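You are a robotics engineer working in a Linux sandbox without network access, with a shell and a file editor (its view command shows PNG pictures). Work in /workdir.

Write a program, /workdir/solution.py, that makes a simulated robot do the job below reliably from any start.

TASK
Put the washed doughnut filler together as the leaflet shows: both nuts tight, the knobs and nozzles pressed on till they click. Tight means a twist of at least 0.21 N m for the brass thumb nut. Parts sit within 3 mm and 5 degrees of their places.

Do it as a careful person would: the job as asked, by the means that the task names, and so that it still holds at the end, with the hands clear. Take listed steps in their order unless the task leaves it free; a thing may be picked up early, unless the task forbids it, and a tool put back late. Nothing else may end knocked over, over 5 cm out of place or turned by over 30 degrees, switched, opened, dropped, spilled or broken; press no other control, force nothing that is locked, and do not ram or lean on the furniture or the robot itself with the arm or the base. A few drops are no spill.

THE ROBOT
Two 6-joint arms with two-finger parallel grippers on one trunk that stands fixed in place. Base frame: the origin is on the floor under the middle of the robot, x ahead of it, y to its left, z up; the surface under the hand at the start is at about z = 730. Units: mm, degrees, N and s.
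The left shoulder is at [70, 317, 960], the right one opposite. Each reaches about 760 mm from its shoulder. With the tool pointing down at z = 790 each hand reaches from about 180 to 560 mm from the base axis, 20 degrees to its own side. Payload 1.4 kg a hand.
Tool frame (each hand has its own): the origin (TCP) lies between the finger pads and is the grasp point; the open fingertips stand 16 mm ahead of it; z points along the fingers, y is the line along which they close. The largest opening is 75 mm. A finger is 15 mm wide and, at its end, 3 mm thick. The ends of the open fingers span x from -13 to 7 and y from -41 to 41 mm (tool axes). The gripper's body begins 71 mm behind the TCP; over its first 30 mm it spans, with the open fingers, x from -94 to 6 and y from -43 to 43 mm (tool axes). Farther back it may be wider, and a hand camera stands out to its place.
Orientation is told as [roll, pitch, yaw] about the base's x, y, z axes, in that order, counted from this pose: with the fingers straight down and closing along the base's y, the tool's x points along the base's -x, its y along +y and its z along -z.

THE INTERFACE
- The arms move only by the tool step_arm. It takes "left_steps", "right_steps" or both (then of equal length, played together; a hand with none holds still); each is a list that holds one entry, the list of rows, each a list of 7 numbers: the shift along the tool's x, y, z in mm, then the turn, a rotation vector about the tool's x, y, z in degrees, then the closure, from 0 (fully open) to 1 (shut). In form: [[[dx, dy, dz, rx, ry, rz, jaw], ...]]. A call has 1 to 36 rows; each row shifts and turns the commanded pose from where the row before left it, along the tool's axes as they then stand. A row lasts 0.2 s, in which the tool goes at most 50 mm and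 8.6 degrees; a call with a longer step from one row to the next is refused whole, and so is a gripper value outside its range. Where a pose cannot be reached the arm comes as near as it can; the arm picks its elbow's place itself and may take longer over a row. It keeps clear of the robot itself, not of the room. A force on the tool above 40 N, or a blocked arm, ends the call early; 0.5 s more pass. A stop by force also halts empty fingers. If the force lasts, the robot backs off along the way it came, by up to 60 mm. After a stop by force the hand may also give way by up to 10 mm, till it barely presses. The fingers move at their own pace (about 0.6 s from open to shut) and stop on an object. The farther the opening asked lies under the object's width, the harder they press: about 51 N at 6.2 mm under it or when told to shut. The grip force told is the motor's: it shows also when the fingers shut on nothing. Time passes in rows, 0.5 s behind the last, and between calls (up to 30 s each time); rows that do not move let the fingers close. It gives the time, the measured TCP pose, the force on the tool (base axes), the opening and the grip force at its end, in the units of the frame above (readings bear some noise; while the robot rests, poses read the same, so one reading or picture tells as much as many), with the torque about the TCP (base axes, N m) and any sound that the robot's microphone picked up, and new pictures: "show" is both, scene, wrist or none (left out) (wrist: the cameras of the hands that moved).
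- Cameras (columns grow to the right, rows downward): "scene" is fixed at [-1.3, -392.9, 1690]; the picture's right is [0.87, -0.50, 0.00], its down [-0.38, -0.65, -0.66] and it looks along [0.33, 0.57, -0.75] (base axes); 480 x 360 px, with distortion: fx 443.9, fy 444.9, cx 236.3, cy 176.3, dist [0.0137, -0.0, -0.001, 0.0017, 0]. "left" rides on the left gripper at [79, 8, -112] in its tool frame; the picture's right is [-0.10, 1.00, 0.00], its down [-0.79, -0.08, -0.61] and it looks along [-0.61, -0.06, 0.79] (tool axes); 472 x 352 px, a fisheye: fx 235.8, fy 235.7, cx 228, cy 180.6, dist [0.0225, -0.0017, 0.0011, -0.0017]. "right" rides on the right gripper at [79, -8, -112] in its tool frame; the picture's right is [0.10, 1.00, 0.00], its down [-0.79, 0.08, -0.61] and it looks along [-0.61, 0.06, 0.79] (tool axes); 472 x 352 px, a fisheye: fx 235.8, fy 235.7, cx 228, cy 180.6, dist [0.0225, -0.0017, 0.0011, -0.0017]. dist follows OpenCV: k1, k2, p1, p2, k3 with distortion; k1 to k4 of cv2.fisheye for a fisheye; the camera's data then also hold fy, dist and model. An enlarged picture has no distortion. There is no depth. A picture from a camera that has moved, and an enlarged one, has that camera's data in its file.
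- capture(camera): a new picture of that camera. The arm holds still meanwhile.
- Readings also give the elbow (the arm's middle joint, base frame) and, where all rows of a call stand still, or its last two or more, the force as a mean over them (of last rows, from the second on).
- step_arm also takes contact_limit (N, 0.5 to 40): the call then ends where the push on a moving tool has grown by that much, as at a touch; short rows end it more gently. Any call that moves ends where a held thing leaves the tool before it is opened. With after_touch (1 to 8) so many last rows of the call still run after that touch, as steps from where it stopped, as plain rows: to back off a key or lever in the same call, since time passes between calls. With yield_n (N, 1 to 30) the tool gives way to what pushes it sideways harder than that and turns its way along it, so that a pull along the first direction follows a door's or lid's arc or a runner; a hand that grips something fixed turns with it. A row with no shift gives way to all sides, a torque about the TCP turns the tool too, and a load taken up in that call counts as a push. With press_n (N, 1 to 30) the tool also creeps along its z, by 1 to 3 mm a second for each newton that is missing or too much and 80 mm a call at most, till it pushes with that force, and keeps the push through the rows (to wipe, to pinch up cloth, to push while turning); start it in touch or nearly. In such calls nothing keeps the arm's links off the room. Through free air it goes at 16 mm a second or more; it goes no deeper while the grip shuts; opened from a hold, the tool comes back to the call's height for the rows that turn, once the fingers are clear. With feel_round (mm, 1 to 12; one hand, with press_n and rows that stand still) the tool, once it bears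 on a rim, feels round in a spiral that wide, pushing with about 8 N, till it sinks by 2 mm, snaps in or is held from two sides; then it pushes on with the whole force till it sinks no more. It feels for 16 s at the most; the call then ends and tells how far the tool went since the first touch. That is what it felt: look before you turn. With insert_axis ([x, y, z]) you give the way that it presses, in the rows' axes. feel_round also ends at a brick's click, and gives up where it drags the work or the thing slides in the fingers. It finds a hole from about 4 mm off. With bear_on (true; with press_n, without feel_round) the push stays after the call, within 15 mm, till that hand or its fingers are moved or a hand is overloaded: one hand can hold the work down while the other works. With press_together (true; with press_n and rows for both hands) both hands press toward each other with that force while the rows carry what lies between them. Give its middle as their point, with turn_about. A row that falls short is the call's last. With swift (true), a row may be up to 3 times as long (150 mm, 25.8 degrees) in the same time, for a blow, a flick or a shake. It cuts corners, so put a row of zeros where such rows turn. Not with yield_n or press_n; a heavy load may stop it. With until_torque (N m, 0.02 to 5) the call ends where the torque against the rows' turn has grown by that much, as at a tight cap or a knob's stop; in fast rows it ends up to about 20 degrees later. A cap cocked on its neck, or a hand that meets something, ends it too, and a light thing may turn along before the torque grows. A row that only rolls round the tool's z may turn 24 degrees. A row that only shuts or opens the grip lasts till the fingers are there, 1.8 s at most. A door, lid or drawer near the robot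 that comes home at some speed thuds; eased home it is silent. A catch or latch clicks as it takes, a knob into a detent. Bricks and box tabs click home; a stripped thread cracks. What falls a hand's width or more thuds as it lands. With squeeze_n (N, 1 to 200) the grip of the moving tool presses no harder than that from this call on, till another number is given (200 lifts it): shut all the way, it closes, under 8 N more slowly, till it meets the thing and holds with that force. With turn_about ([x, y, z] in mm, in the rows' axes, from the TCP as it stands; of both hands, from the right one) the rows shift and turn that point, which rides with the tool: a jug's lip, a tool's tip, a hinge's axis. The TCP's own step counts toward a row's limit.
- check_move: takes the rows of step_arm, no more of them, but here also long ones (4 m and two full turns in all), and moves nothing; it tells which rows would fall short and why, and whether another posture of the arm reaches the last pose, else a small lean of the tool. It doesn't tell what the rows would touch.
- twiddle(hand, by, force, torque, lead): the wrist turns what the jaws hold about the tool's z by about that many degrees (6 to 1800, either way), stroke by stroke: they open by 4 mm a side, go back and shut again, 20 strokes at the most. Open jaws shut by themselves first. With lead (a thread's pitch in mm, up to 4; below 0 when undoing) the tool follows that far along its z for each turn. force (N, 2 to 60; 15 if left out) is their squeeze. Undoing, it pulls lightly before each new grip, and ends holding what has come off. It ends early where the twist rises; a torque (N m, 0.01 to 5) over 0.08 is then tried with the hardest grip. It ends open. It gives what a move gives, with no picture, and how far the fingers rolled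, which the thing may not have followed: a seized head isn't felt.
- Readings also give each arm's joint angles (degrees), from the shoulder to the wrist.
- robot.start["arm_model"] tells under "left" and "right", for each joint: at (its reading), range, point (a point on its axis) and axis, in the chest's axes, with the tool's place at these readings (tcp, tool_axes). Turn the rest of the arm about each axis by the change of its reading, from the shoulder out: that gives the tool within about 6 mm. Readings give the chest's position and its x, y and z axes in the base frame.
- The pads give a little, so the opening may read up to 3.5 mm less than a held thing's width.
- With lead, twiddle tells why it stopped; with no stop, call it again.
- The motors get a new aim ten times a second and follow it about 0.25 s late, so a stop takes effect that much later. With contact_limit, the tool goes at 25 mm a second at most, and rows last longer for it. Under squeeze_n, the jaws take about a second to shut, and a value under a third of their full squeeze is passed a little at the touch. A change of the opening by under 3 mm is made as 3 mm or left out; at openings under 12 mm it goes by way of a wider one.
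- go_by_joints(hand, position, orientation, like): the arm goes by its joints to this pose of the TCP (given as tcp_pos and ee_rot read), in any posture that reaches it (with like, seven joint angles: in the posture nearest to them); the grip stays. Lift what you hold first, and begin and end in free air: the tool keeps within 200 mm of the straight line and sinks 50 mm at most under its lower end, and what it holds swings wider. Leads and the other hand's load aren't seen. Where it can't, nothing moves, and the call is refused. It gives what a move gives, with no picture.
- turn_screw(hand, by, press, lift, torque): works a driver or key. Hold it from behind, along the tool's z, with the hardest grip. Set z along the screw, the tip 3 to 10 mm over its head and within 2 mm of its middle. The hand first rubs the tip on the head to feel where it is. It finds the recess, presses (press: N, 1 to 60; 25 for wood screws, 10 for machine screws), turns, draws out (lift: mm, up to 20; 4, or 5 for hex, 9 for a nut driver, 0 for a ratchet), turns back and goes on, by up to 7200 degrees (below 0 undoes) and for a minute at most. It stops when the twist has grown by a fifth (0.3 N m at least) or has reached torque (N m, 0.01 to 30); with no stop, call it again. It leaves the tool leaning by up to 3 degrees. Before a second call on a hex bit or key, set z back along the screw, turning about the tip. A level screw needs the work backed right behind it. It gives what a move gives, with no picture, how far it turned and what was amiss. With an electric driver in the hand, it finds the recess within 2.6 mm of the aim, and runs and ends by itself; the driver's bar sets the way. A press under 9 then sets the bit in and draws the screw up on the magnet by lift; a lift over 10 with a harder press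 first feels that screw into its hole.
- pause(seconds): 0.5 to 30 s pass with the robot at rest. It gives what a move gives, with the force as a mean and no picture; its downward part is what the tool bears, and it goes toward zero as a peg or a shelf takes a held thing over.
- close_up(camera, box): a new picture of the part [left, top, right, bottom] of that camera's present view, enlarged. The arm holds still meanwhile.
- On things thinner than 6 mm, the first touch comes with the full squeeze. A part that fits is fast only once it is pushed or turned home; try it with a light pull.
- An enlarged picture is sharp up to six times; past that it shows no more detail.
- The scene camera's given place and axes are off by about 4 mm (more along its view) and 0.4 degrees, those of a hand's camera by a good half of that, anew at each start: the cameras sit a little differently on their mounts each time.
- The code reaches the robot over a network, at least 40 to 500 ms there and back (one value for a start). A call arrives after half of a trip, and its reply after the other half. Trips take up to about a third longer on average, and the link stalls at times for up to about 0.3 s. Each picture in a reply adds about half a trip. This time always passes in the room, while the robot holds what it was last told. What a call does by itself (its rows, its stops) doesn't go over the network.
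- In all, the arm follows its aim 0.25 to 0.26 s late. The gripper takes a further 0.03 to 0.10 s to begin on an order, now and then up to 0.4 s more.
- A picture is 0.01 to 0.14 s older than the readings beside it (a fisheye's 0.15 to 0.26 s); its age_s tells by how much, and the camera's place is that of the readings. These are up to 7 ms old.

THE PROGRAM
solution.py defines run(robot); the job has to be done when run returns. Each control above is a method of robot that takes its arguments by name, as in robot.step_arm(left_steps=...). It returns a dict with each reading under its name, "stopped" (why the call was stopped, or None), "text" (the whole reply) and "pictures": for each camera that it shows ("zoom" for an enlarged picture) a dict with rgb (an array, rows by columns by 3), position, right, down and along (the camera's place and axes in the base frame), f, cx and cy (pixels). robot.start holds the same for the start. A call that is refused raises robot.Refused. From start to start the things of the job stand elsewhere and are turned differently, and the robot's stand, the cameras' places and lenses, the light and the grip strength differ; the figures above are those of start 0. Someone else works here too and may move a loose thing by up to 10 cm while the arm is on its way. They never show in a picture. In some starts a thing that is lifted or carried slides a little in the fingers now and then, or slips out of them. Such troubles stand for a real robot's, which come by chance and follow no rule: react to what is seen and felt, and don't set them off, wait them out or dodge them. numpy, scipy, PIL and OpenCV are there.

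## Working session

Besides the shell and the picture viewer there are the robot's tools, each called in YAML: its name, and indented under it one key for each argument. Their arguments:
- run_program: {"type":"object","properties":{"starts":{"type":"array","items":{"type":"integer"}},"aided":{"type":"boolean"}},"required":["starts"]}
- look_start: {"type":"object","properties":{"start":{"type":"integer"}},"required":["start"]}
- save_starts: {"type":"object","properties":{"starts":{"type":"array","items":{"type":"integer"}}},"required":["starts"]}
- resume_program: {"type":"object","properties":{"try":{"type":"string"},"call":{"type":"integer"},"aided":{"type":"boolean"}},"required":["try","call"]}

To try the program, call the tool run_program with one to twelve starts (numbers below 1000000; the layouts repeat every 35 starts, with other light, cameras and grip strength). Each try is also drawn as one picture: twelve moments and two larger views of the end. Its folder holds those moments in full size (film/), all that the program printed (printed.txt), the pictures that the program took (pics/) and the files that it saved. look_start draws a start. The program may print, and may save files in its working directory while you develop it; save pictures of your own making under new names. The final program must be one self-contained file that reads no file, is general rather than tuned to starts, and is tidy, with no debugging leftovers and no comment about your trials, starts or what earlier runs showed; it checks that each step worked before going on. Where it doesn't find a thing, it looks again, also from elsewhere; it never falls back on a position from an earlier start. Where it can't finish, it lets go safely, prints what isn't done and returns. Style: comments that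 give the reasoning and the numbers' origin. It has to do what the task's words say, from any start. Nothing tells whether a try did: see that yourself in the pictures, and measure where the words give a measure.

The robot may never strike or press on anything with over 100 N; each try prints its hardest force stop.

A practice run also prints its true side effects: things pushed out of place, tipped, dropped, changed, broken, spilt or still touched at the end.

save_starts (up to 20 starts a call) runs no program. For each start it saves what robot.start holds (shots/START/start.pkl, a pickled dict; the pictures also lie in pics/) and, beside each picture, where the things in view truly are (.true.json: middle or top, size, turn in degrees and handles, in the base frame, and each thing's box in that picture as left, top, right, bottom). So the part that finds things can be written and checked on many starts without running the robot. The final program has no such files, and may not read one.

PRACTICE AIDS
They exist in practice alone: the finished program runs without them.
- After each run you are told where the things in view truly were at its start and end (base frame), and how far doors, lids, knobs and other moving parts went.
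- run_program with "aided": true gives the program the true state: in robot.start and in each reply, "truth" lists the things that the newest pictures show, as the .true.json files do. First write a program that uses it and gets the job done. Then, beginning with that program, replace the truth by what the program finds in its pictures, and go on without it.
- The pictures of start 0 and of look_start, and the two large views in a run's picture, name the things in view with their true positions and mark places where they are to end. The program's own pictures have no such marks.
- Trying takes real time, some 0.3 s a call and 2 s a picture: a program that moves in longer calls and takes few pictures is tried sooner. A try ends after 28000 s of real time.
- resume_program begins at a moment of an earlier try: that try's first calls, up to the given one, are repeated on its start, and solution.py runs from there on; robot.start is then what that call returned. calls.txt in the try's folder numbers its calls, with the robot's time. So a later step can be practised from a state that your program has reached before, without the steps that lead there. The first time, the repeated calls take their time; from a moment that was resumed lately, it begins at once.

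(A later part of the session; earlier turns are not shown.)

View /workdir/tmp/s.png

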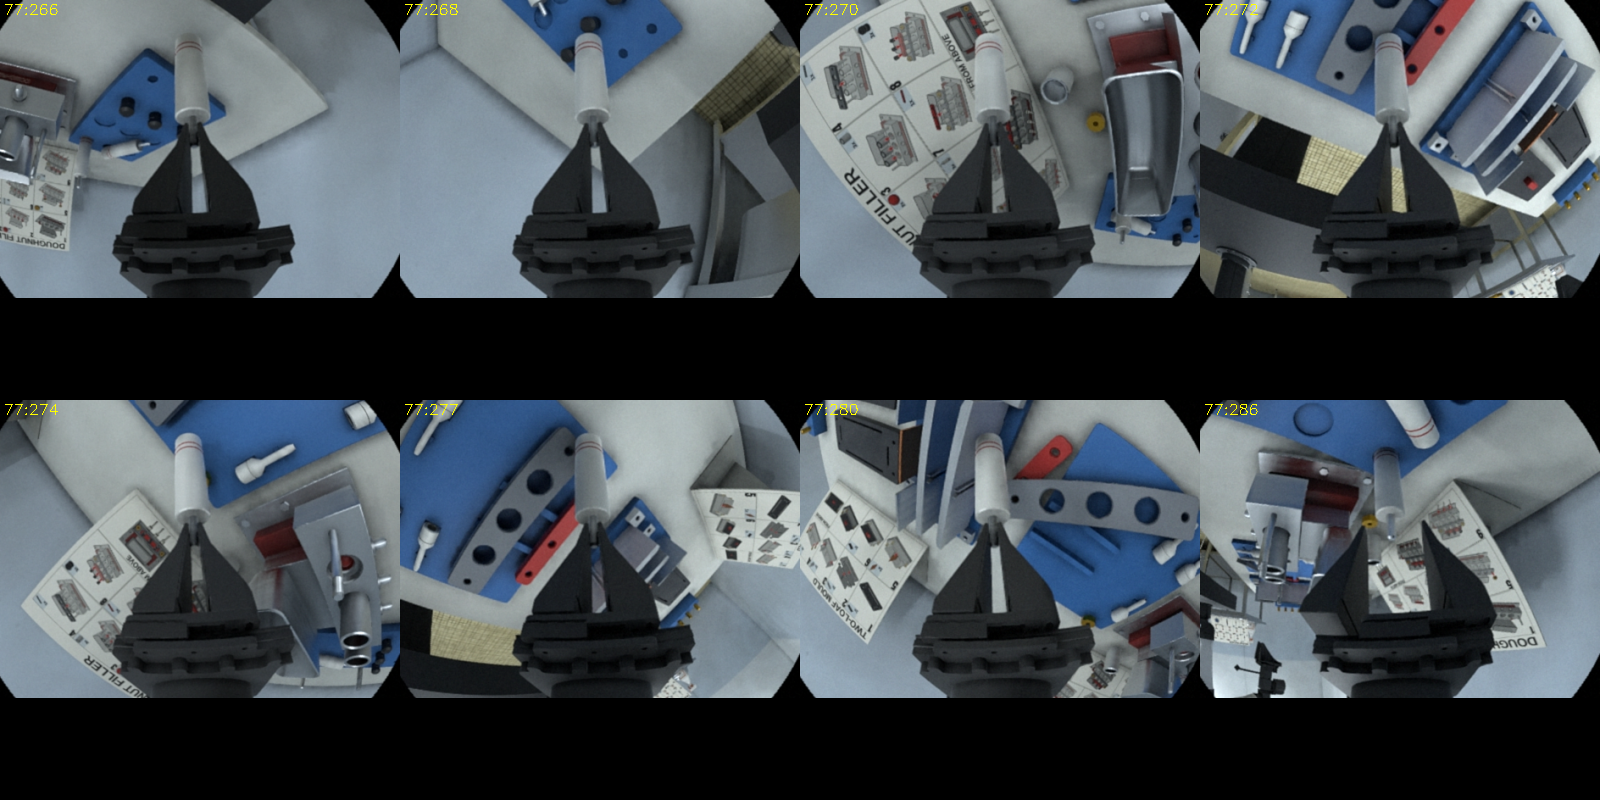

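```bash
cd /workdir; W=170 ./lg 046 25 745 990 | grep -v -e ' scan '
```

```text
746 refit knob(387,169,920|z 0.01,0,1.00) [0.44 0.46 0.43 0.44 0.42]
746 placed [-0.44 -0.15 -0.28] 0.43
746 STEP 21 put on a nozzle
746 plan left False 3.45 nozzle(410,8,750|z -0.98,0.22,0.01) (11,0,33|z -0.98,0,-0.22) (316,225,780|z -1.00,0,0)
750 refit nozzle(410,8,751|z -0.97,0.23,0.01) [0.49 0.49 0.17 0.50 0.49]
750 pick nozzle(410,8,751|z -0.97,0.23,0.01) (378,15,762|z 0.20,-0.05,-0.98) [ 0.24 0.55 0.07 0.02 0.1 -0.51] 3.76
753 gripped 6.50 7.80
755 call step_arm {} STOP stopped in row 6 (left hand): the held thing left the tool; the commanded pose is now the measured one F=[-0, -0, 0.0] T=[0.03, -0.02, -0.01] w=
756 MISHAP the nozzle slipped out of the fingers
767 inspect nozzle [0.24 0.08 0.07 0.07 0.16 0 0.06 0 0.25 0.10 0.09 0.07 0.29 0.16 0.28] (380,97,746|z -0.94,0.05,-0.33)
767 plan left True 11.13 nozzle(278,38,751|z -0.98,0.22,0.01) (11,0,-18|z -0.98,0,-0.22) (410,7,750|z -0.97,0.22,0)
771 refit nozzle(278,38,751|z -0.97,0.23,0.02) [0.45 0.45 0.40 0.42 0.21]
771 pick nozzle(278,38,751|z -0.97,0.23,0.02) (296,34,761|z 0.20,-0.04,-0.98) [-0. 0.16 -0.19 0.07 0.3 -0.28] 3.25
774 gripped 21.00 22
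778 refit nozzle(412,7,768|z -0.98,0.22,0) [0.56 0.56 0.42 0.39 0.59]
780 refit nozzle(409,7,758|z -0.97,0.23,0) [0.59 0.59 0.41 0.62 0.37]
780 inhand [ 0.21 0.14 -2.03 0.02 0.62 0.06] 1.36
787 refit nozzle(410,7,750|z -0.97,0.23,0) [0.44 0.44 0.40 0.33 0.10]
787 plan left False 7.31 nozzle(410,7,750|z -0.97,0.23,0) (11,0,33|z -0.98,0,-0.22) (316,225,780|z -1.00,0,0)
791 refit nozzle(410,7,750|z -0.97,0.23,0) [0.48 0.50 0.46 0.51 0.17]
791 pick nozzle(410,7,750|z -0.97,0.23,0) (377,15,761|z 0.21,-0.05,-0.98) [ 0.02 -0.11 0.24 -0.01 -0.05 -0.08] 3.41
795 gripped 6.50 7.80
799 refit nozzle(281,225,780|z -1.00,0,0) [0.03 0.11 0.10 0.11 0.07]
800 refit nozzle(281,225,780|z -1.00,0,0) [0.02 0.06 0.07 0.16 0.13]
802 refit nozzle(293,226,779|z -1.00,0,0) [0.46 0.45 0.27 0.46 0.38]
802 inhand [ 0.86 0.04 -0.46 0.01 -0.31 0.04] 2.64
804 tap [0. 0. 0.] [-0.91 -0.21 18.99] [-0.3 -0.49 13.75] [-4.20 0.50 1.60]
807 tap [0. 0. 0.] [ 0.54 0.56 18.5 ] [ 0.35 -0.17 11.61] [-3.70 -0.50 2.20]
808 slide 2 [ 0.2 0.38 10.39] 1.43 [-5.40 -0.50 1.30]
809 slide 6 [-0.26 -0.76 5.15] 0.83 [-6.80 -0.90 1.40]
810 slide 6 [-0.26 -0.76 5.15] 0.83 [-7.20 0.80 1.50]
815 refit nozzle(307,225,783|z -1.00,0.01,0.01) [0.38 0.41 0.37 0.43 0.38]
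815 half on [ 2.75 -0.17 8.88] 0.83
815 prod [0.32 0.1 ] (267,230,785|z 0.16,0,-0.99)
820 touch [ 4.92 -1.82 1.08]
821 call step_arm heard: snap F=[-1, 0, 0.3] T=[0, 0.11, -0.05] w=0.0
821 thrust 13 1 (276,226,786|z 0.18,-0.01,-0.98)
825 refit nozzle(316,225,781|z -1.00,0.01,0.02) [0.44 0.39 0.40 0.42 0.38]
825 placed [ 0.64 -0.1 0.44] 1.02
825 STEP 22 put on a nozzle
825 plan left True 8.27 nozzle(266,-15,751|z -0.98,0.22,0.01) (11,0,-20|z -1.00,0,-0.09) (410,7,750|z -0.97,0.22,0)
829 refit nozzle(266,-14,751|z -0.97,0.23,0.02) [0.48 0.49 0.17 0.41 0.30]
829 pick nozzle(266,-14,751|z -0.97,0.23,0.02) (285,-19,762|z 0.07,-0.02,-1.00) [-0.19 0.48 -0.12 0.05 0.2 -0.4 ] 3.97
832 gripped 21.00 22
836 refit nozzle(414,5,768|z -0.97,0.23,0) [0.48 0.48 0.49 0.36 0.40]
838 refit nozzle(410,8,758|z -0.97,0.23,0.01) [0.54 0.54 0.51 0.56 0.36]
838 inhand [-2.14 0.2 -0.74 0.02 0.65 0.24] 2.80
845 refit nozzle(410,8,750|z -0.97,0.22,0) [0.47 0.47 0.46 0.29 0.41]
845 plan left False 5.06 nozzle(410,8,750|z -0.97,0.22,0) (11,0,30|z -0.98,0,-0.22) (316,280,780|z -1.00,0,0)
849 refit nozzle(411,8,750|z -0.97,0.22,0.01) [0.45 0.47 0.40 0.46 0.21]
849 pick nozzle(411,8,750|z -0.97,0.22,0.01) (381,15,761|z 0.21,-0.05,-0.98) [ 0.79 0.55 0.12 0.05 0.24 -0.02] 3.38
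852 gripped 6.50 7.80
856 refit nozzle(283,279,780|z -1.00,0.01,-0.01) [0.51 0.35 0.34 0.47 0.43]
858 refit nozzle(292,281,778|z -1.00,0,0.01) [0.46 0.28 0.45 0.46 0.41]
858 inhand [ 1.35 0.03 -0. -0. -0.41 -0. ] -0.92
862 tap [0. 0. 0.] [ 0.37 -0.2 18.5 ] [ 0.71 0.42 12.53] [-2.00 -0.50 2.00]
863 slide 2 [-1.14 0.69 11.75] 1.71 [-5.90 -0.80 3.20]
864 slide 6 [-0.7 0.13 7.66] 1.21 [-6.90 -0.10 -0.20]
865 slide 6 [-0.69 0.6 7.66] 1.21 [-7.40 -1.40 0.60]
865 MISHAP the nozzle sticks on its way in
870 refit nozzle(410,5,768|z -0.97,0.22,-0.02) [0.57 0.40 0.27 0.41 0.43]
872 refit nozzle(410,7,758|z -0.98,0.22,-0.01) [0.58 0.48 0.58 0.45 0.33]
872 inhand [ 0.1 0.01 -0.37 0.01 -1.2 0.04] 1.73
877 plan left False 7.31 nozzle(410,7,750|z -0.97,0.22,0) (11,0,30|z -0.98,0,-0.22) (316,280,780|z -1.00,0,0)
881 refit nozzle(410,6,750|z -0.97,0.22,0) [0.43 0.45 0.46 0.16 0.34]
881 pick nozzle(410,6,750|z -0.97,0.22,0) (380,13,761|z 0.21,-0.05,-0.98) [-0.34 -1.61 0.32 0.05 0.24 0.06] 3.23
884 gripped 6.50 7.80
888 refit nozzle(286,279,775|z -1.00,0,-0.01) [0.19 0.32 0.26 0.22 0.30]
890 refit nozzle(292,281,779|z -1.00,0,0) [0.36 0.36 0.28 0.25 0.43]
890 inhand [-2.21 -0.09 4.71 -0.03 -0.19 -0.13] 4.91
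894 tap [0. 0. 0.] [-0.45 0.2 19.95] [-0.59 -0.25 9.93] [-1.60 0 -1.40]
895 slide 2 [-0.53 0.61 7.36] 0.81 [-4.10 -0.30 1.20]
896 slide 6 [-0.55 0.36 4.62] 0.20 [-5.50 -0.20 -1.10]
901 refit nozzle(315,281,782|z -1.00,0,0.01) [0 0.10 0.07 0.04 0.08]
901 MISHAP the nozzle is not where it was
912 inspect nozzle [0.50 0.50 0.01 0.01] (332,280,765|z -0.05,0.01,1.00)
912 plan left True 15.40 nozzle(332,280,765|z -0.05,0.01,1.00) (8,0,32|z -0.77,0,-0.64) (410,7,750|z -0.97,0.22,0)
916 refit nozzle(331,279,765|z -0.05,0,1.00) [0.34 0.35 0.13 0.10 0.32]
916 pick nozzle(331,279,765|z -0.05,0,1.00) (325,286,797|z 0.43,-0.66,-0.62) [-0.82 -0.89 0.22 0.18 -0.38 0.64] 1.77
919 call step_arm {} STOP stopped in row 1 (left hand): the force on the tool passed its limit at 40 N (the readings are from after the stop); the commanded pose is now t
921 call step_arm stops so far: 1, the hardest at 40 N F=[0, -0, 1.3] T=[-0.01, 0.04, 0.0] w=6.5
922 call step_arm stops so far: 1, the hardest at 40 N F=[-1.53, 0, 0.45] T=[-0.03, 0.03, 0.03] w=22.5
923 call step_arm stops so far: 1, the hardest at 40 N F=[0, -0, -1.2] T=[0.01, -0.03, 0.0] w=22.5
923 MISHAP stopped in row 1 (left hand): the force on the tool passed its limit at 40 N (the readings are from after the stop); the commanded pose is now the measured one
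923 plan left True 16.00 nozzle(331,279,765|z -0.05,0,1.00) (8,0,35|z -0.77,0,-0.64) (410,7,750|z -0.97,0.22,0)
924 call step_arm stops so far: 1, the hardest at 40 N F=[0.06, -0.21, -0.87] T=[-0.05, -0.03, -0.01] w=22.5
925 call step_arm stops so far: 1, the hardest at 40 N F=[-1, 0, 0.2] T=[-0.01, -0.05, 0.04] w=22.5
927 refit nozzle(328,276,765|z -0.04,0.01,1.00) [0.01 0.21 0.09 0.23 0.09]
927 pick nozzle(328,276,765|z -0.04,0.01,1.00) (322,284,800|z 0.42,-0.66,-0.62) [-2.99 -2.3 0.2 -0.16 0.76 -0.63] 1.08
928 call step_arm stops so far: 1, the hardest at 40 N F=[0, 3, -2.0] T=[0, 0.02, -0.07] w=22.5
929 call step_arm stops so far: 1, the hardest at 40 N F=[-2, 2, 2.7] T=[0.11, 0, 0.01] w=22.5
930 call step_arm stops so far: 1, the hardest at 40 N F=[-3, 2, 2.5] T=[0.07, -0, 0.03] w=22.2
931 call step_arm stops so far: 1, the hardest at 40 N F=[-2, 2, 1.8] T=[0.02, 0.02, 0.01] w=22.2
932 call step_arm stops so far: 1, the hardest at 40 N F=[-3, 0, 1.5] T=[0.01, -0.04, 0.03] w=22.2
933 call step_arm stops so far: 1, the hardest at 40 N F=[-1.19, 0.91, 0.13] T=[0, 0.01, -0.04] w=6.5
933 gripped 6.50 7.80
934 call step_arm stops so far: 1, the hardest at 40 N F=[-0, 1, -0.8] T=[0.01, 0.01, -0.01] w=6.5
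935 call step_arm stops so far: 1, the hardest at 40 N F=[-1, 1, 0.2] T=[-0.06, 0.06, -0.02] w=6.5
936 call step_arm stops so far: 1, the hardest at 40 N F=[-1, 1, 0.3] T=[-0.03, 0.08, 0.0] w=6.5
937 call step_arm stops so far: 1, the hardest at 40 N F=[-0.57, 0.43, 0.57] T=[0.02, 0.04, -0.01] w=6.5
939 refit nozzle(411,5,767|z -0.97,0.23,-0.02) [0.62 0.38 0.40 0.60 0.28]
940 call step_arm stops so far: 1, the hardest at 40 N F=[0, 0, 0.0] T=[0.01, -0.01, 0.04] w=6.5
941 refit nozzle(412,5,759|z -0.97,0.23,-0.01) [0.62 0.62 0.38 0.51 0.40]
941 inhand [ 0.38 0.05 -0.18 0.06 -1.31 0.07] 2.52
942 call step_arm stops so far: 1, the hardest at 40 N F=[0, -0, 0.3] T=[-0.03, 0.05, -0.01] w=6.5
943 call step_arm stops so far: 1, the hardest at 40 N F=[-0, 0, 0.2] T=[-0.01, -0.01, 0.02] w=6.5
944 call step_arm stops so far: 1, the hardest at 40 N F=[-0, 0, 0.3] T=[-0.01, 0.02, 0.01] w=6.5
945 call step_arm stops so far: 1, the hardest at 40 N F=[-1, 1, -0.5] T=[-0.06, -0.01, -0.04] w=6.5
946 call step_arm stops so far: 1, the hardest at 40 N F=[-0.31, 0.07, 0.01] T=[0.07, -0.03, 0.02] w=22.5
947 call step_arm stops so far: 1, the hardest at 40 N F=[0, -0, -0.2] T=[0, -0.03, -0.01] w=22.5
948 call step_arm stops so far: 1, the hardest at 40 N F=[-2, 1, -0.8] T=[0, -0.05, 0.0] w=22.5
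950 refit nozzle(410,6,750|z -0.98,0.22,0) [0.41 0.41 0.36 0.31 0.07]
950 plan left False 14.25 nozzle(410,6,750|z -0.98,0.22,0) (11,0,33|z -0.98,0,-0.22) (316,280,780|z -1.00,0,0)
951 call step_arm stops so far: 1, the hardest at 40 N F=[-0, 0, -0.73] T=[-0.01, -0.03, -0.03] w=22.5
952 call step_arm stops so far: 1, the hardest at 40 N F=[-0, 0, 0.5] T=[-0.03, 0.02, 0.04] w=22.5
954 refit nozzle(410,5,750|z -0.97,0.22,0.01) [0.47 0.47 0.15 0.27 0.06]
954 pick nozzle(410,5,750|z -0.97,0.22,0.01) (377,13,761|z 0.20,-0.05,-0.98) [ 0.01 -0.44 0.22 0.04 0.2 -0.25] 3.39
955 call step_arm stops so far: 1, the hardest at 40 N F=[-1, 1, 1.1] T=[0.03, 0.01, 0.02] w=22.5
956 call step_arm stops so far: 1, the hardest at 40 N F=[-0, -0, 0.7] T=[0.04, 0.03, 0.01] w=22.5
957 call step_arm stops so far: 1, the hardest at 40 N F=[-1.37, 1, 0.67] T=[-0.06, -0.03, -0.01] w=6.5
957 gripped 6.50 7.80
958 call step_arm stops so far: 1, the hardest at 40 N F=[-0, -0, -1.0] T=[-0.02, -0.06, -0.02] w=6.5
959 call step_arm stops so far: 1, the hardest at 40 N F=[0, 0, 0.8] T=[0, 0.05, 0.02] w=6.5
960 call step_arm stops so far: 1, the hardest at 40 N F=[0, -0, -0.4] T=[0.04, 0.03, 0.02] w=6.5
962 refit nozzle(281,281,778|z -1.00,0,0) [0.06 0.12 0.06 0.05 0.02]
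963 refit nozzle(281,281,778|z -1.00,0,0) [0.04 0.06 0.11 0.07 0.10]
964 call step_arm stops so far: 1, the hardest at 40 N F=[-0, 0, 0.0] T=[-0.02, -0.02, 0.0] w=6.5
965 refit nozzle(292,280,780|z -1.00,0.01,0) [0.50 0.44 0.39 0.49 0.44]
965 inhand [0.47 0.02 0.19 0. 0.24 0.02] 3.96
966 call step_arm stops so far: 1, the hardest at 40 N F=[-0, -0, 0.2] T=[0.01, 0.02, -0.01] w=6.5
967 call step_arm stops so far: 1, the hardest at 40 N F=[0, -0, 0.0] T=[-0.01, 0, -0.01] w=6.5
968 call step_arm stops so far: 1, the hardest at 40 N F=[-0, -0, -0.1] T=[-0.01, 0.02, -0.02] w=6.5
969 call step_arm stops so far: 1, the hardest at 40 N F=[-2, 0, 1.8] T=[0, -0.23, 0.01] w=6.5
969 tap [0. 0. 0.] [ 0.61 -0.25 18.84] [ 0.78 0.7 11.71] [-2.70 0.90 1.80]
970 call step_arm stops so far: 1, the hardest at 40 N F=[-5, 0, 2.5] T=[-0.01, -0.17, 0.01] w=6.5
970 slide 2 [0.77 0.59 9.7 ] 1.29 [-5.00 0 2.50]
971 call step_arm stops so far: 1, the hardest at 40 N F=[-7, -0, 0.4] T=[0, 0.06, 0.0] w=6.5
971 slide 6 [0.88 0.86 4.57] 0.50 [-7.10 -0.50 0.40]
972 call step_arm stops so far: 1, the hardest at 40 N F=[-6, 0, 1.1] T=[-0.01, 0.08, 0.03] w=6.5
972 slide 6 [0.88 0.86 4.57] 0.50 [-6.20 0.80 1.10]
973 call step_arm stops so far: 1, the hardest at 40 N F=[0, 0, 0.7] T=[-0.01, 0, -0.05] w=6.5
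974 call step_arm stops so far: 1, the hardest at 40 N F=[0.81, 0.01, 0.4] T=[0.01, 0.05, -0.02] w=22.5
975 call step_arm stops so far: 1, the hardest at 40 N F=[-0, -0, -0.2] T=[0.03, -0.03, -0.03] w=22.5
977 refit nozzle(310,280,780|z -1.00,0,0) [0.44 0.45 0.42 0.46 0.28]
977 half on [0.38 0.36 6.16] 0.23
977 prod [0.08 0.1 ] (270,275,785|z 0.16,0,-0.99)
978 call step_arm stops so far: 1, the hardest at 40 N F=[0.01, -0, -0.47] T=[0.02, 0.01, -0.01] w=0.0
979 call step_arm stops so far: 1, the hardest at 40 N F=[0, -0, -0.6] T=[0.01, 0.05, -0.02] w=0.0
981 call step_arm stops so far: 1, the hardest at 40 N F=[-0, -0, 1.8] T=[0.02, 0.06, 0.02] w=0.0
982 call step_arm stops so far: 1, the hardest at 40 N F=[-3, 0, -0.2] T=[-0.01, -0.05, 0.01] w=0.0
982 touch [ 1.28 0.24 -0.03]
983 call step_arm heard: snap | stops so far: 1, the hardest at 40 N F=[-3, -1, -1.4] T=[0.06, -0.05, 0.01] w=0.0
983 thrust 13 1 (276,276,787|z 0.18,0.01,-0.98)
984 call step_arm stops so far: 1, the hardest at 40 N F=[0, -0, 0.8] T=[0.03, -0.02, 0.01] w=0.0
985 call step_arm stops so far: 1, the hardest at 40 N F=[-0, -0, -1.5] T=[-0.03, -0.04, -0.01] w=0.0
987 refit nozzle(315,279,781|z -1.00,0,0.01) [0.48 0.44 0.49 0.33 0.32]
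987 placed [ 1.5 -0.17 1.02] 0.82
987 STEP 23 put on a nozzle
987 room []
987 MISHAP the nozzle lies where it cannot be got at
987 room []
987 MISHAP the nozzle lies where it cannot be got at
987 room []
987 MISHAP the nozzle lies where it cannot be got at
987 room []
987 MISHAP the nozzle lies where it cannot be got at
987 room []
987 MISHAP the nozzle lies where it cannot be got at
987 room []
987 MISHAP the nozzle lies where it cannot be got at
988 call step_arm stops so far: 1, the hardest at 40 N F=[-0, -0, -0.6] T=[0.02, -0.02, 0.04] w=0.0
988 Traceback (most recent call last):
```

```bash
cd /workdir; W=150 ./lg 046 26 900 991 | grep -v -e ' scan '; echo; W=150 ./lg 046 83 780 850;  echo; W=150 ./lg 046 78 785 840
```

```text
900 call step_arm heard: snap F=[-3, -0, 0.9] T=[0, -0.01, 0.03] w=22.1
900 thrust 13 1 (465,210,930|z 0.17,-0.05,-0.98)
905 refit knob(469,209,923|z 0,0,1.00) [0.49 0.53 0.45 0.52 0.49]
905 placed [-0.92 1.06 2.57] 0.09
905 STEP 21 put on a nozzle
905 plan left False 1.99 nozzle(347,19,751|z -1.00,0.01,0.01) (10,0,28|z -0.95,0,-0.30) (399,264,780|z -1.00,0.02,0)
909 refit nozzle(347,19,751|z -1.00,0.02,0.01) [0.54 0.54 0.54 0.23 0.15]
909 pick nozzle(347,19,751|z -1.00,0.02,0.01) (319,20,762|z 0.29,-0.01,-0.96) [-0.13 0.92 0.09 0. 0.1 -0.59] 3.67
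914 gripped 15.50 7.80
917 MISHAP the fingers missed the nozzle
917 plan left False 2.91 nozzle(483,72,750|z -1.00,0.02,0.01) (9,0,10|z -0.87,0,-0.50) (400,264,780|z -1.00,0.02,0)
921 refit nozzle(485,73,750|z -1.00,0.03,0.01) [0.30 0.46 0.22 0.41 0.25]
924 refit nozzle(485,73,750|z -1.00,0.03,0.02) [0.51 0.51 0.45 0.39 0.40]
924 pick nozzle(485,73,750|z -1.00,0.03,0.02) (475,73,760|z 0.49,-0.02,-0.87) [ 2.29 1.23 0.03 0.02 0.43 -1.07] 2.64
930 gripped 6.50 7.80
934 refit nozzle(366,265,780|z -1.00,0.02,0.01) [0.32 0.56 0.56 0.60 0.50]
936 refit nozzle(376,264,779|z -1.00,0.01,0) [0.45 0.42 0.45 0.41 0.35]
936 inhand [-0.5 0.11 -1.28 0.08 0.74 0.14] 13.50
939 tap [0. 0. 0.] [-0.31 -0.26 19.06] [ 1.61 -0.06 13.27] [-3.30 0.70 2.10]
943 tap [0. 0. 0.] [ 0.38 -0.73 18.75] [ 1.48 -0.12 13.17] [-4.30 -0.80 3.10]
945 refit nozzle(377,264,780|z -1.00,0.02,0) [0.53 0.48 0.53 0.44 0.49]
947 tap [1.3 0. 0. ] [ 1.94 0.27 19.24] [ 1.44 0.48 13.35] [-3.90 -1.30 1.90]
951 tap [0. 1.3 0. ] [-0.28 0.88 18.92] [ 1.08 0.46 13.13] [-5.10 -0.30 2.20]
954 tap [-1.3 0. 0. ] [-1.57 -0.12 19.57] [-0.06 0.56 16.64] [-6.90 0.60 6.10]
958 tap [-0. -1.3 0. ] [ 0.49 -1.65 19.23] [ 1.14 0.24 13.23] [-4.50 -0.80 2.80]
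960 refit nozzle(376,264,779|z -1.00,0.02,0) [0.52 0.46 0.52 0.48 0.44]
963 tap [0. 0. 0.] [ 0.06 0.51 19.18] [ 1.36 0.14 13.19] [-3.80 -0.10 1.00]
968 tap [2.4 0. 0. ] [ 2.46 0.81 18.66] [ 1.75 0.71 13.81] [-2.80 -0.20 -0.50]
972 tap [1.2 2.08 0. ] [ 0.76 2.07 19.56] [ 1.48 1.14 13.41] [-2.40 -0.60 1.30]
975 tap [-1.2 2.08 0. ] [-1.75 2.75 19.07] [-3.92 2.68 18.55] [-4.00 0.20 0.70]
979 tap [-2.4 0. 0. ] [-3.15 0.09 20.68] [ 0.62 0.63 13.08] [-6.10 0 6.50]
983 tap [-1.2 -2.08 0. ] [-1.19 -2.16 18.79] [ 0.49 0.37 15.2 ] [-4.40 -0.20 1.90]
988 tap [ 1.2 -2.08 0. ] [ 1.43 -1.56 18.47] [ 1.19 0.07 13.38] [-1.70 -0.40 0.80]
989 MISHAP the nozzle does not go in
990 MISHAP the nozzle cannot be brought there as it is held
991 MISHAP the nozzle cannot be brought there as it is held

780 refit nozzle(307,337,779|z -1.00,-0.02,0.05) [0.24 0.51 0.54 0.40 0.31]
782 refit nozzle(318,337,778|z -1.00,-0.01,0.01) [0.54 0.53 0.53 0.42 0.42]
782 inhand [ 2.99 -0.09 -3.39 -0.23 2.89 -0.29] 3.09
786 tap [0. 0. 0.] [-0.67 0.15 19.74] [ 0.64 -0.1 13.93] [-5.20 0.30 4.60]
789 tap [0. 0. 0.] [-0.21 0.46 18.39] [ 0.52 -0.62 14.25] [-5.60 0.70 3.90]
791 refit nozzle(322,337,781|z -1.00,-0.01,-0.01) [0.61 0.61 0.58 0.46 0.33]
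793 tap [1.3 0. 0. ] [ 0.41 -0.36 19.2 ] [ 1.06 -0.7 14.05] [-3.90 0 2.20]
796 tap [0. 1.3 0. ] [ 0.27 1.15 18.34] [ 0.42 0.17 16.08] [-8.50 -1.50 6.60]
799 tap [-1.3 0. 0. ] [-1.82 -0.21 18.94] [-1.07 -1.06 18.57] [-10.90 -0.30 10.70]
803 tap [-0. -1.3 0. ] [ 0.61 -1.68 21.7 ] [ 0.79 -0.49 13.88] [-5.10 0.40 5.50]
805 refit nozzle(323,337,780|z -1.00,-0.01,-0.01) [0.59 0.59 0.55 0.34 0.45]
807 tap [0. 0. 0.] [-0.62 0.19 18.66] [ 0.14 -1. 15.88] [-9.40 -0.10 8.80]
810 tap [2.4 0. 0. ] [ 2.68 -0.1 18.36] [ 1.38 -0.69 14.42] [-3.40 0.90 1.10]
814 tap [1.2 2.08 0. ] [ 1.22 2.02 18.88] [ 1.09 -0.13 14.25] [-4.80 1.00 3.40]
817 tap [-1.2 2.08 0. ] [-1.49 2.31 19.01] [-0.68 0.41 17.91] [-9.60 -0.40 8.10]
822 tap [-2.4 0. 0. ] [-2.43 -0.41 19.97] [-0.43 -1.06 16.69] [-11.20 0.50 13.60]
827 tap [-1.2 -2.08 0. ] [-0.83 -1.02 18.46] [-0.46 -1.87 17.32] [-7.50 1.60 5.80]
831 tap [ 1.2 -2.08 0. ] [ 0.71 -2.23 20.4 ] [ 1.47 -1.12 14.08] [-4.30 0.80 2.50]
832 MISHAP the nozzle does not go in
836 refit nozzle(282,716,755|z -0.85,-0.49,-0.18) [0.55 0.53 0.55 0.46 0.30]
838 refit nozzle(283,717,749|z -0.86,-0.49,-0.18) [0.60 0.59 0.60 0.49 0.31]
838 inhand [-0.01 0.12 0.05 0.13 -0.23 0.15] 6.85
843 plan left False 2.73 nozzle(282,717,738|z -0.85,-0.49,-0.17) (8,0,-13|z -0.77,0,-0.64) (344,337,780|z -1.00,-0.01,0)
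847 refit nozzle(284,722,738|z -0.82,-0.55,-0.17) [0.09 0.46 0.33 0.22 0.46]
850 refit nozzle(284,723,738|z -0.82,-0.55,-0.17) [0.34 0.35 0.34 0.35 0.33]
850 pick nozzle(284,723,738|z -0.82,-0.55,-0.17) (294,730,748|z 0.63,0.43,-0.65) [ 0.94 7.16 -0.06 -0.06 0.07 4.02] 5.54

785 refit nozzle(370,25,751|z -1.00,-0.01,-0.01) [0.42 0.45 0.29 0.48 0.15]
785 plan left False 5.11 nozzle(370,25,751|z -1.00,-0.01,-0.01) (11,0,30|z -0.98,0,-0.22) (281,283,780|z -1.00,-0.02,0)
789 refit nozzle(369,25,752|z -1.00,-0.01,-0.02) [0.41 0.48 0.39 0.41 0.22]
789 pick nozzle(369,25,752|z -1.00,-0.01,-0.02) (338,25,762|z 0.24,0,-0.97) [-1.43 -0.48 0.31 0. -0.97 0.16] 4.04
793 gripped 6.40 7.80
798 refit nozzle(250,282,779|z -1.00,-0.02,-0.01) [0.53 0.36 0.33 0.33 0.40]
800 refit nozzle(256,282,782|z -1.00,-0.02,-0.01) [0.53 0.29 0.53 0.43 0.50]
800 inhand [ 1.24 0.05 0.47 0.02 -0.95 0.08] -1.59
804 tap [0. 0. 0.] [ 0.62 0.06 18.96] [-0.11 0.21 11.27] [-2.50 0.10 -0.60]
805 slide 2 [0.35 0.92 9.35] 0.71 [-5.10 -0.80 3.50]
806 slide 6 [0.59 1.51 6.52] 0.39 [-10.40 -0.20 1.80]
806 MISHAP the nozzle sticks on its way in
811 refit nozzle(371,24,763|z -1.00,0,0) [0.57 0.31 0.47 0.46 0.33]
813 refit nozzle(369,25,754|z -1.00,0,0) [0.61 0.59 0.37 0.63 0.56]
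813 inhand [ 0.13 0.01 -0.14 0. 0.06 0.01] 2.15
819 plan left False 6.95 nozzle(368,24,750|z -1.00,-0.01,0) (11,0,30|z -0.98,0,-0.22) (281,283,780|z -1.00,-0.02,0)
823 refit nozzle(373,24,750|z -1.00,-0.01,-0.01) [0.33 0.37 0.40 0.38 0.04]
823 pick nozzle(373,24,750|z -1.00,-0.01,-0.01) (343,24,761|z 0.22,0,-0.98) [ 5.05 0.06 0.19 0.01 -0.3 0.44] 3.26
829 gripped 6.40 7.80
833 refit nozzle(245,282,782|z -1.00,-0.02,-0.01) [0.18 0.48 0.40 0.58 0.41]
835 refit nozzle(257,282,781|z -1.00,-0.02,-0.01) [0.54 0.54 0.40 0.52 0.44]
835 inhand [ 5.73 0.12 -2.59 0.04 -0.9 0.18] -4.25
835 MISHAP the nozzle has slid too far in the fingers
840 refit nozzle(372,25,764|z -1.00,-0.01,0) [0.63 0.35 0.63 0.44 0.58]
```

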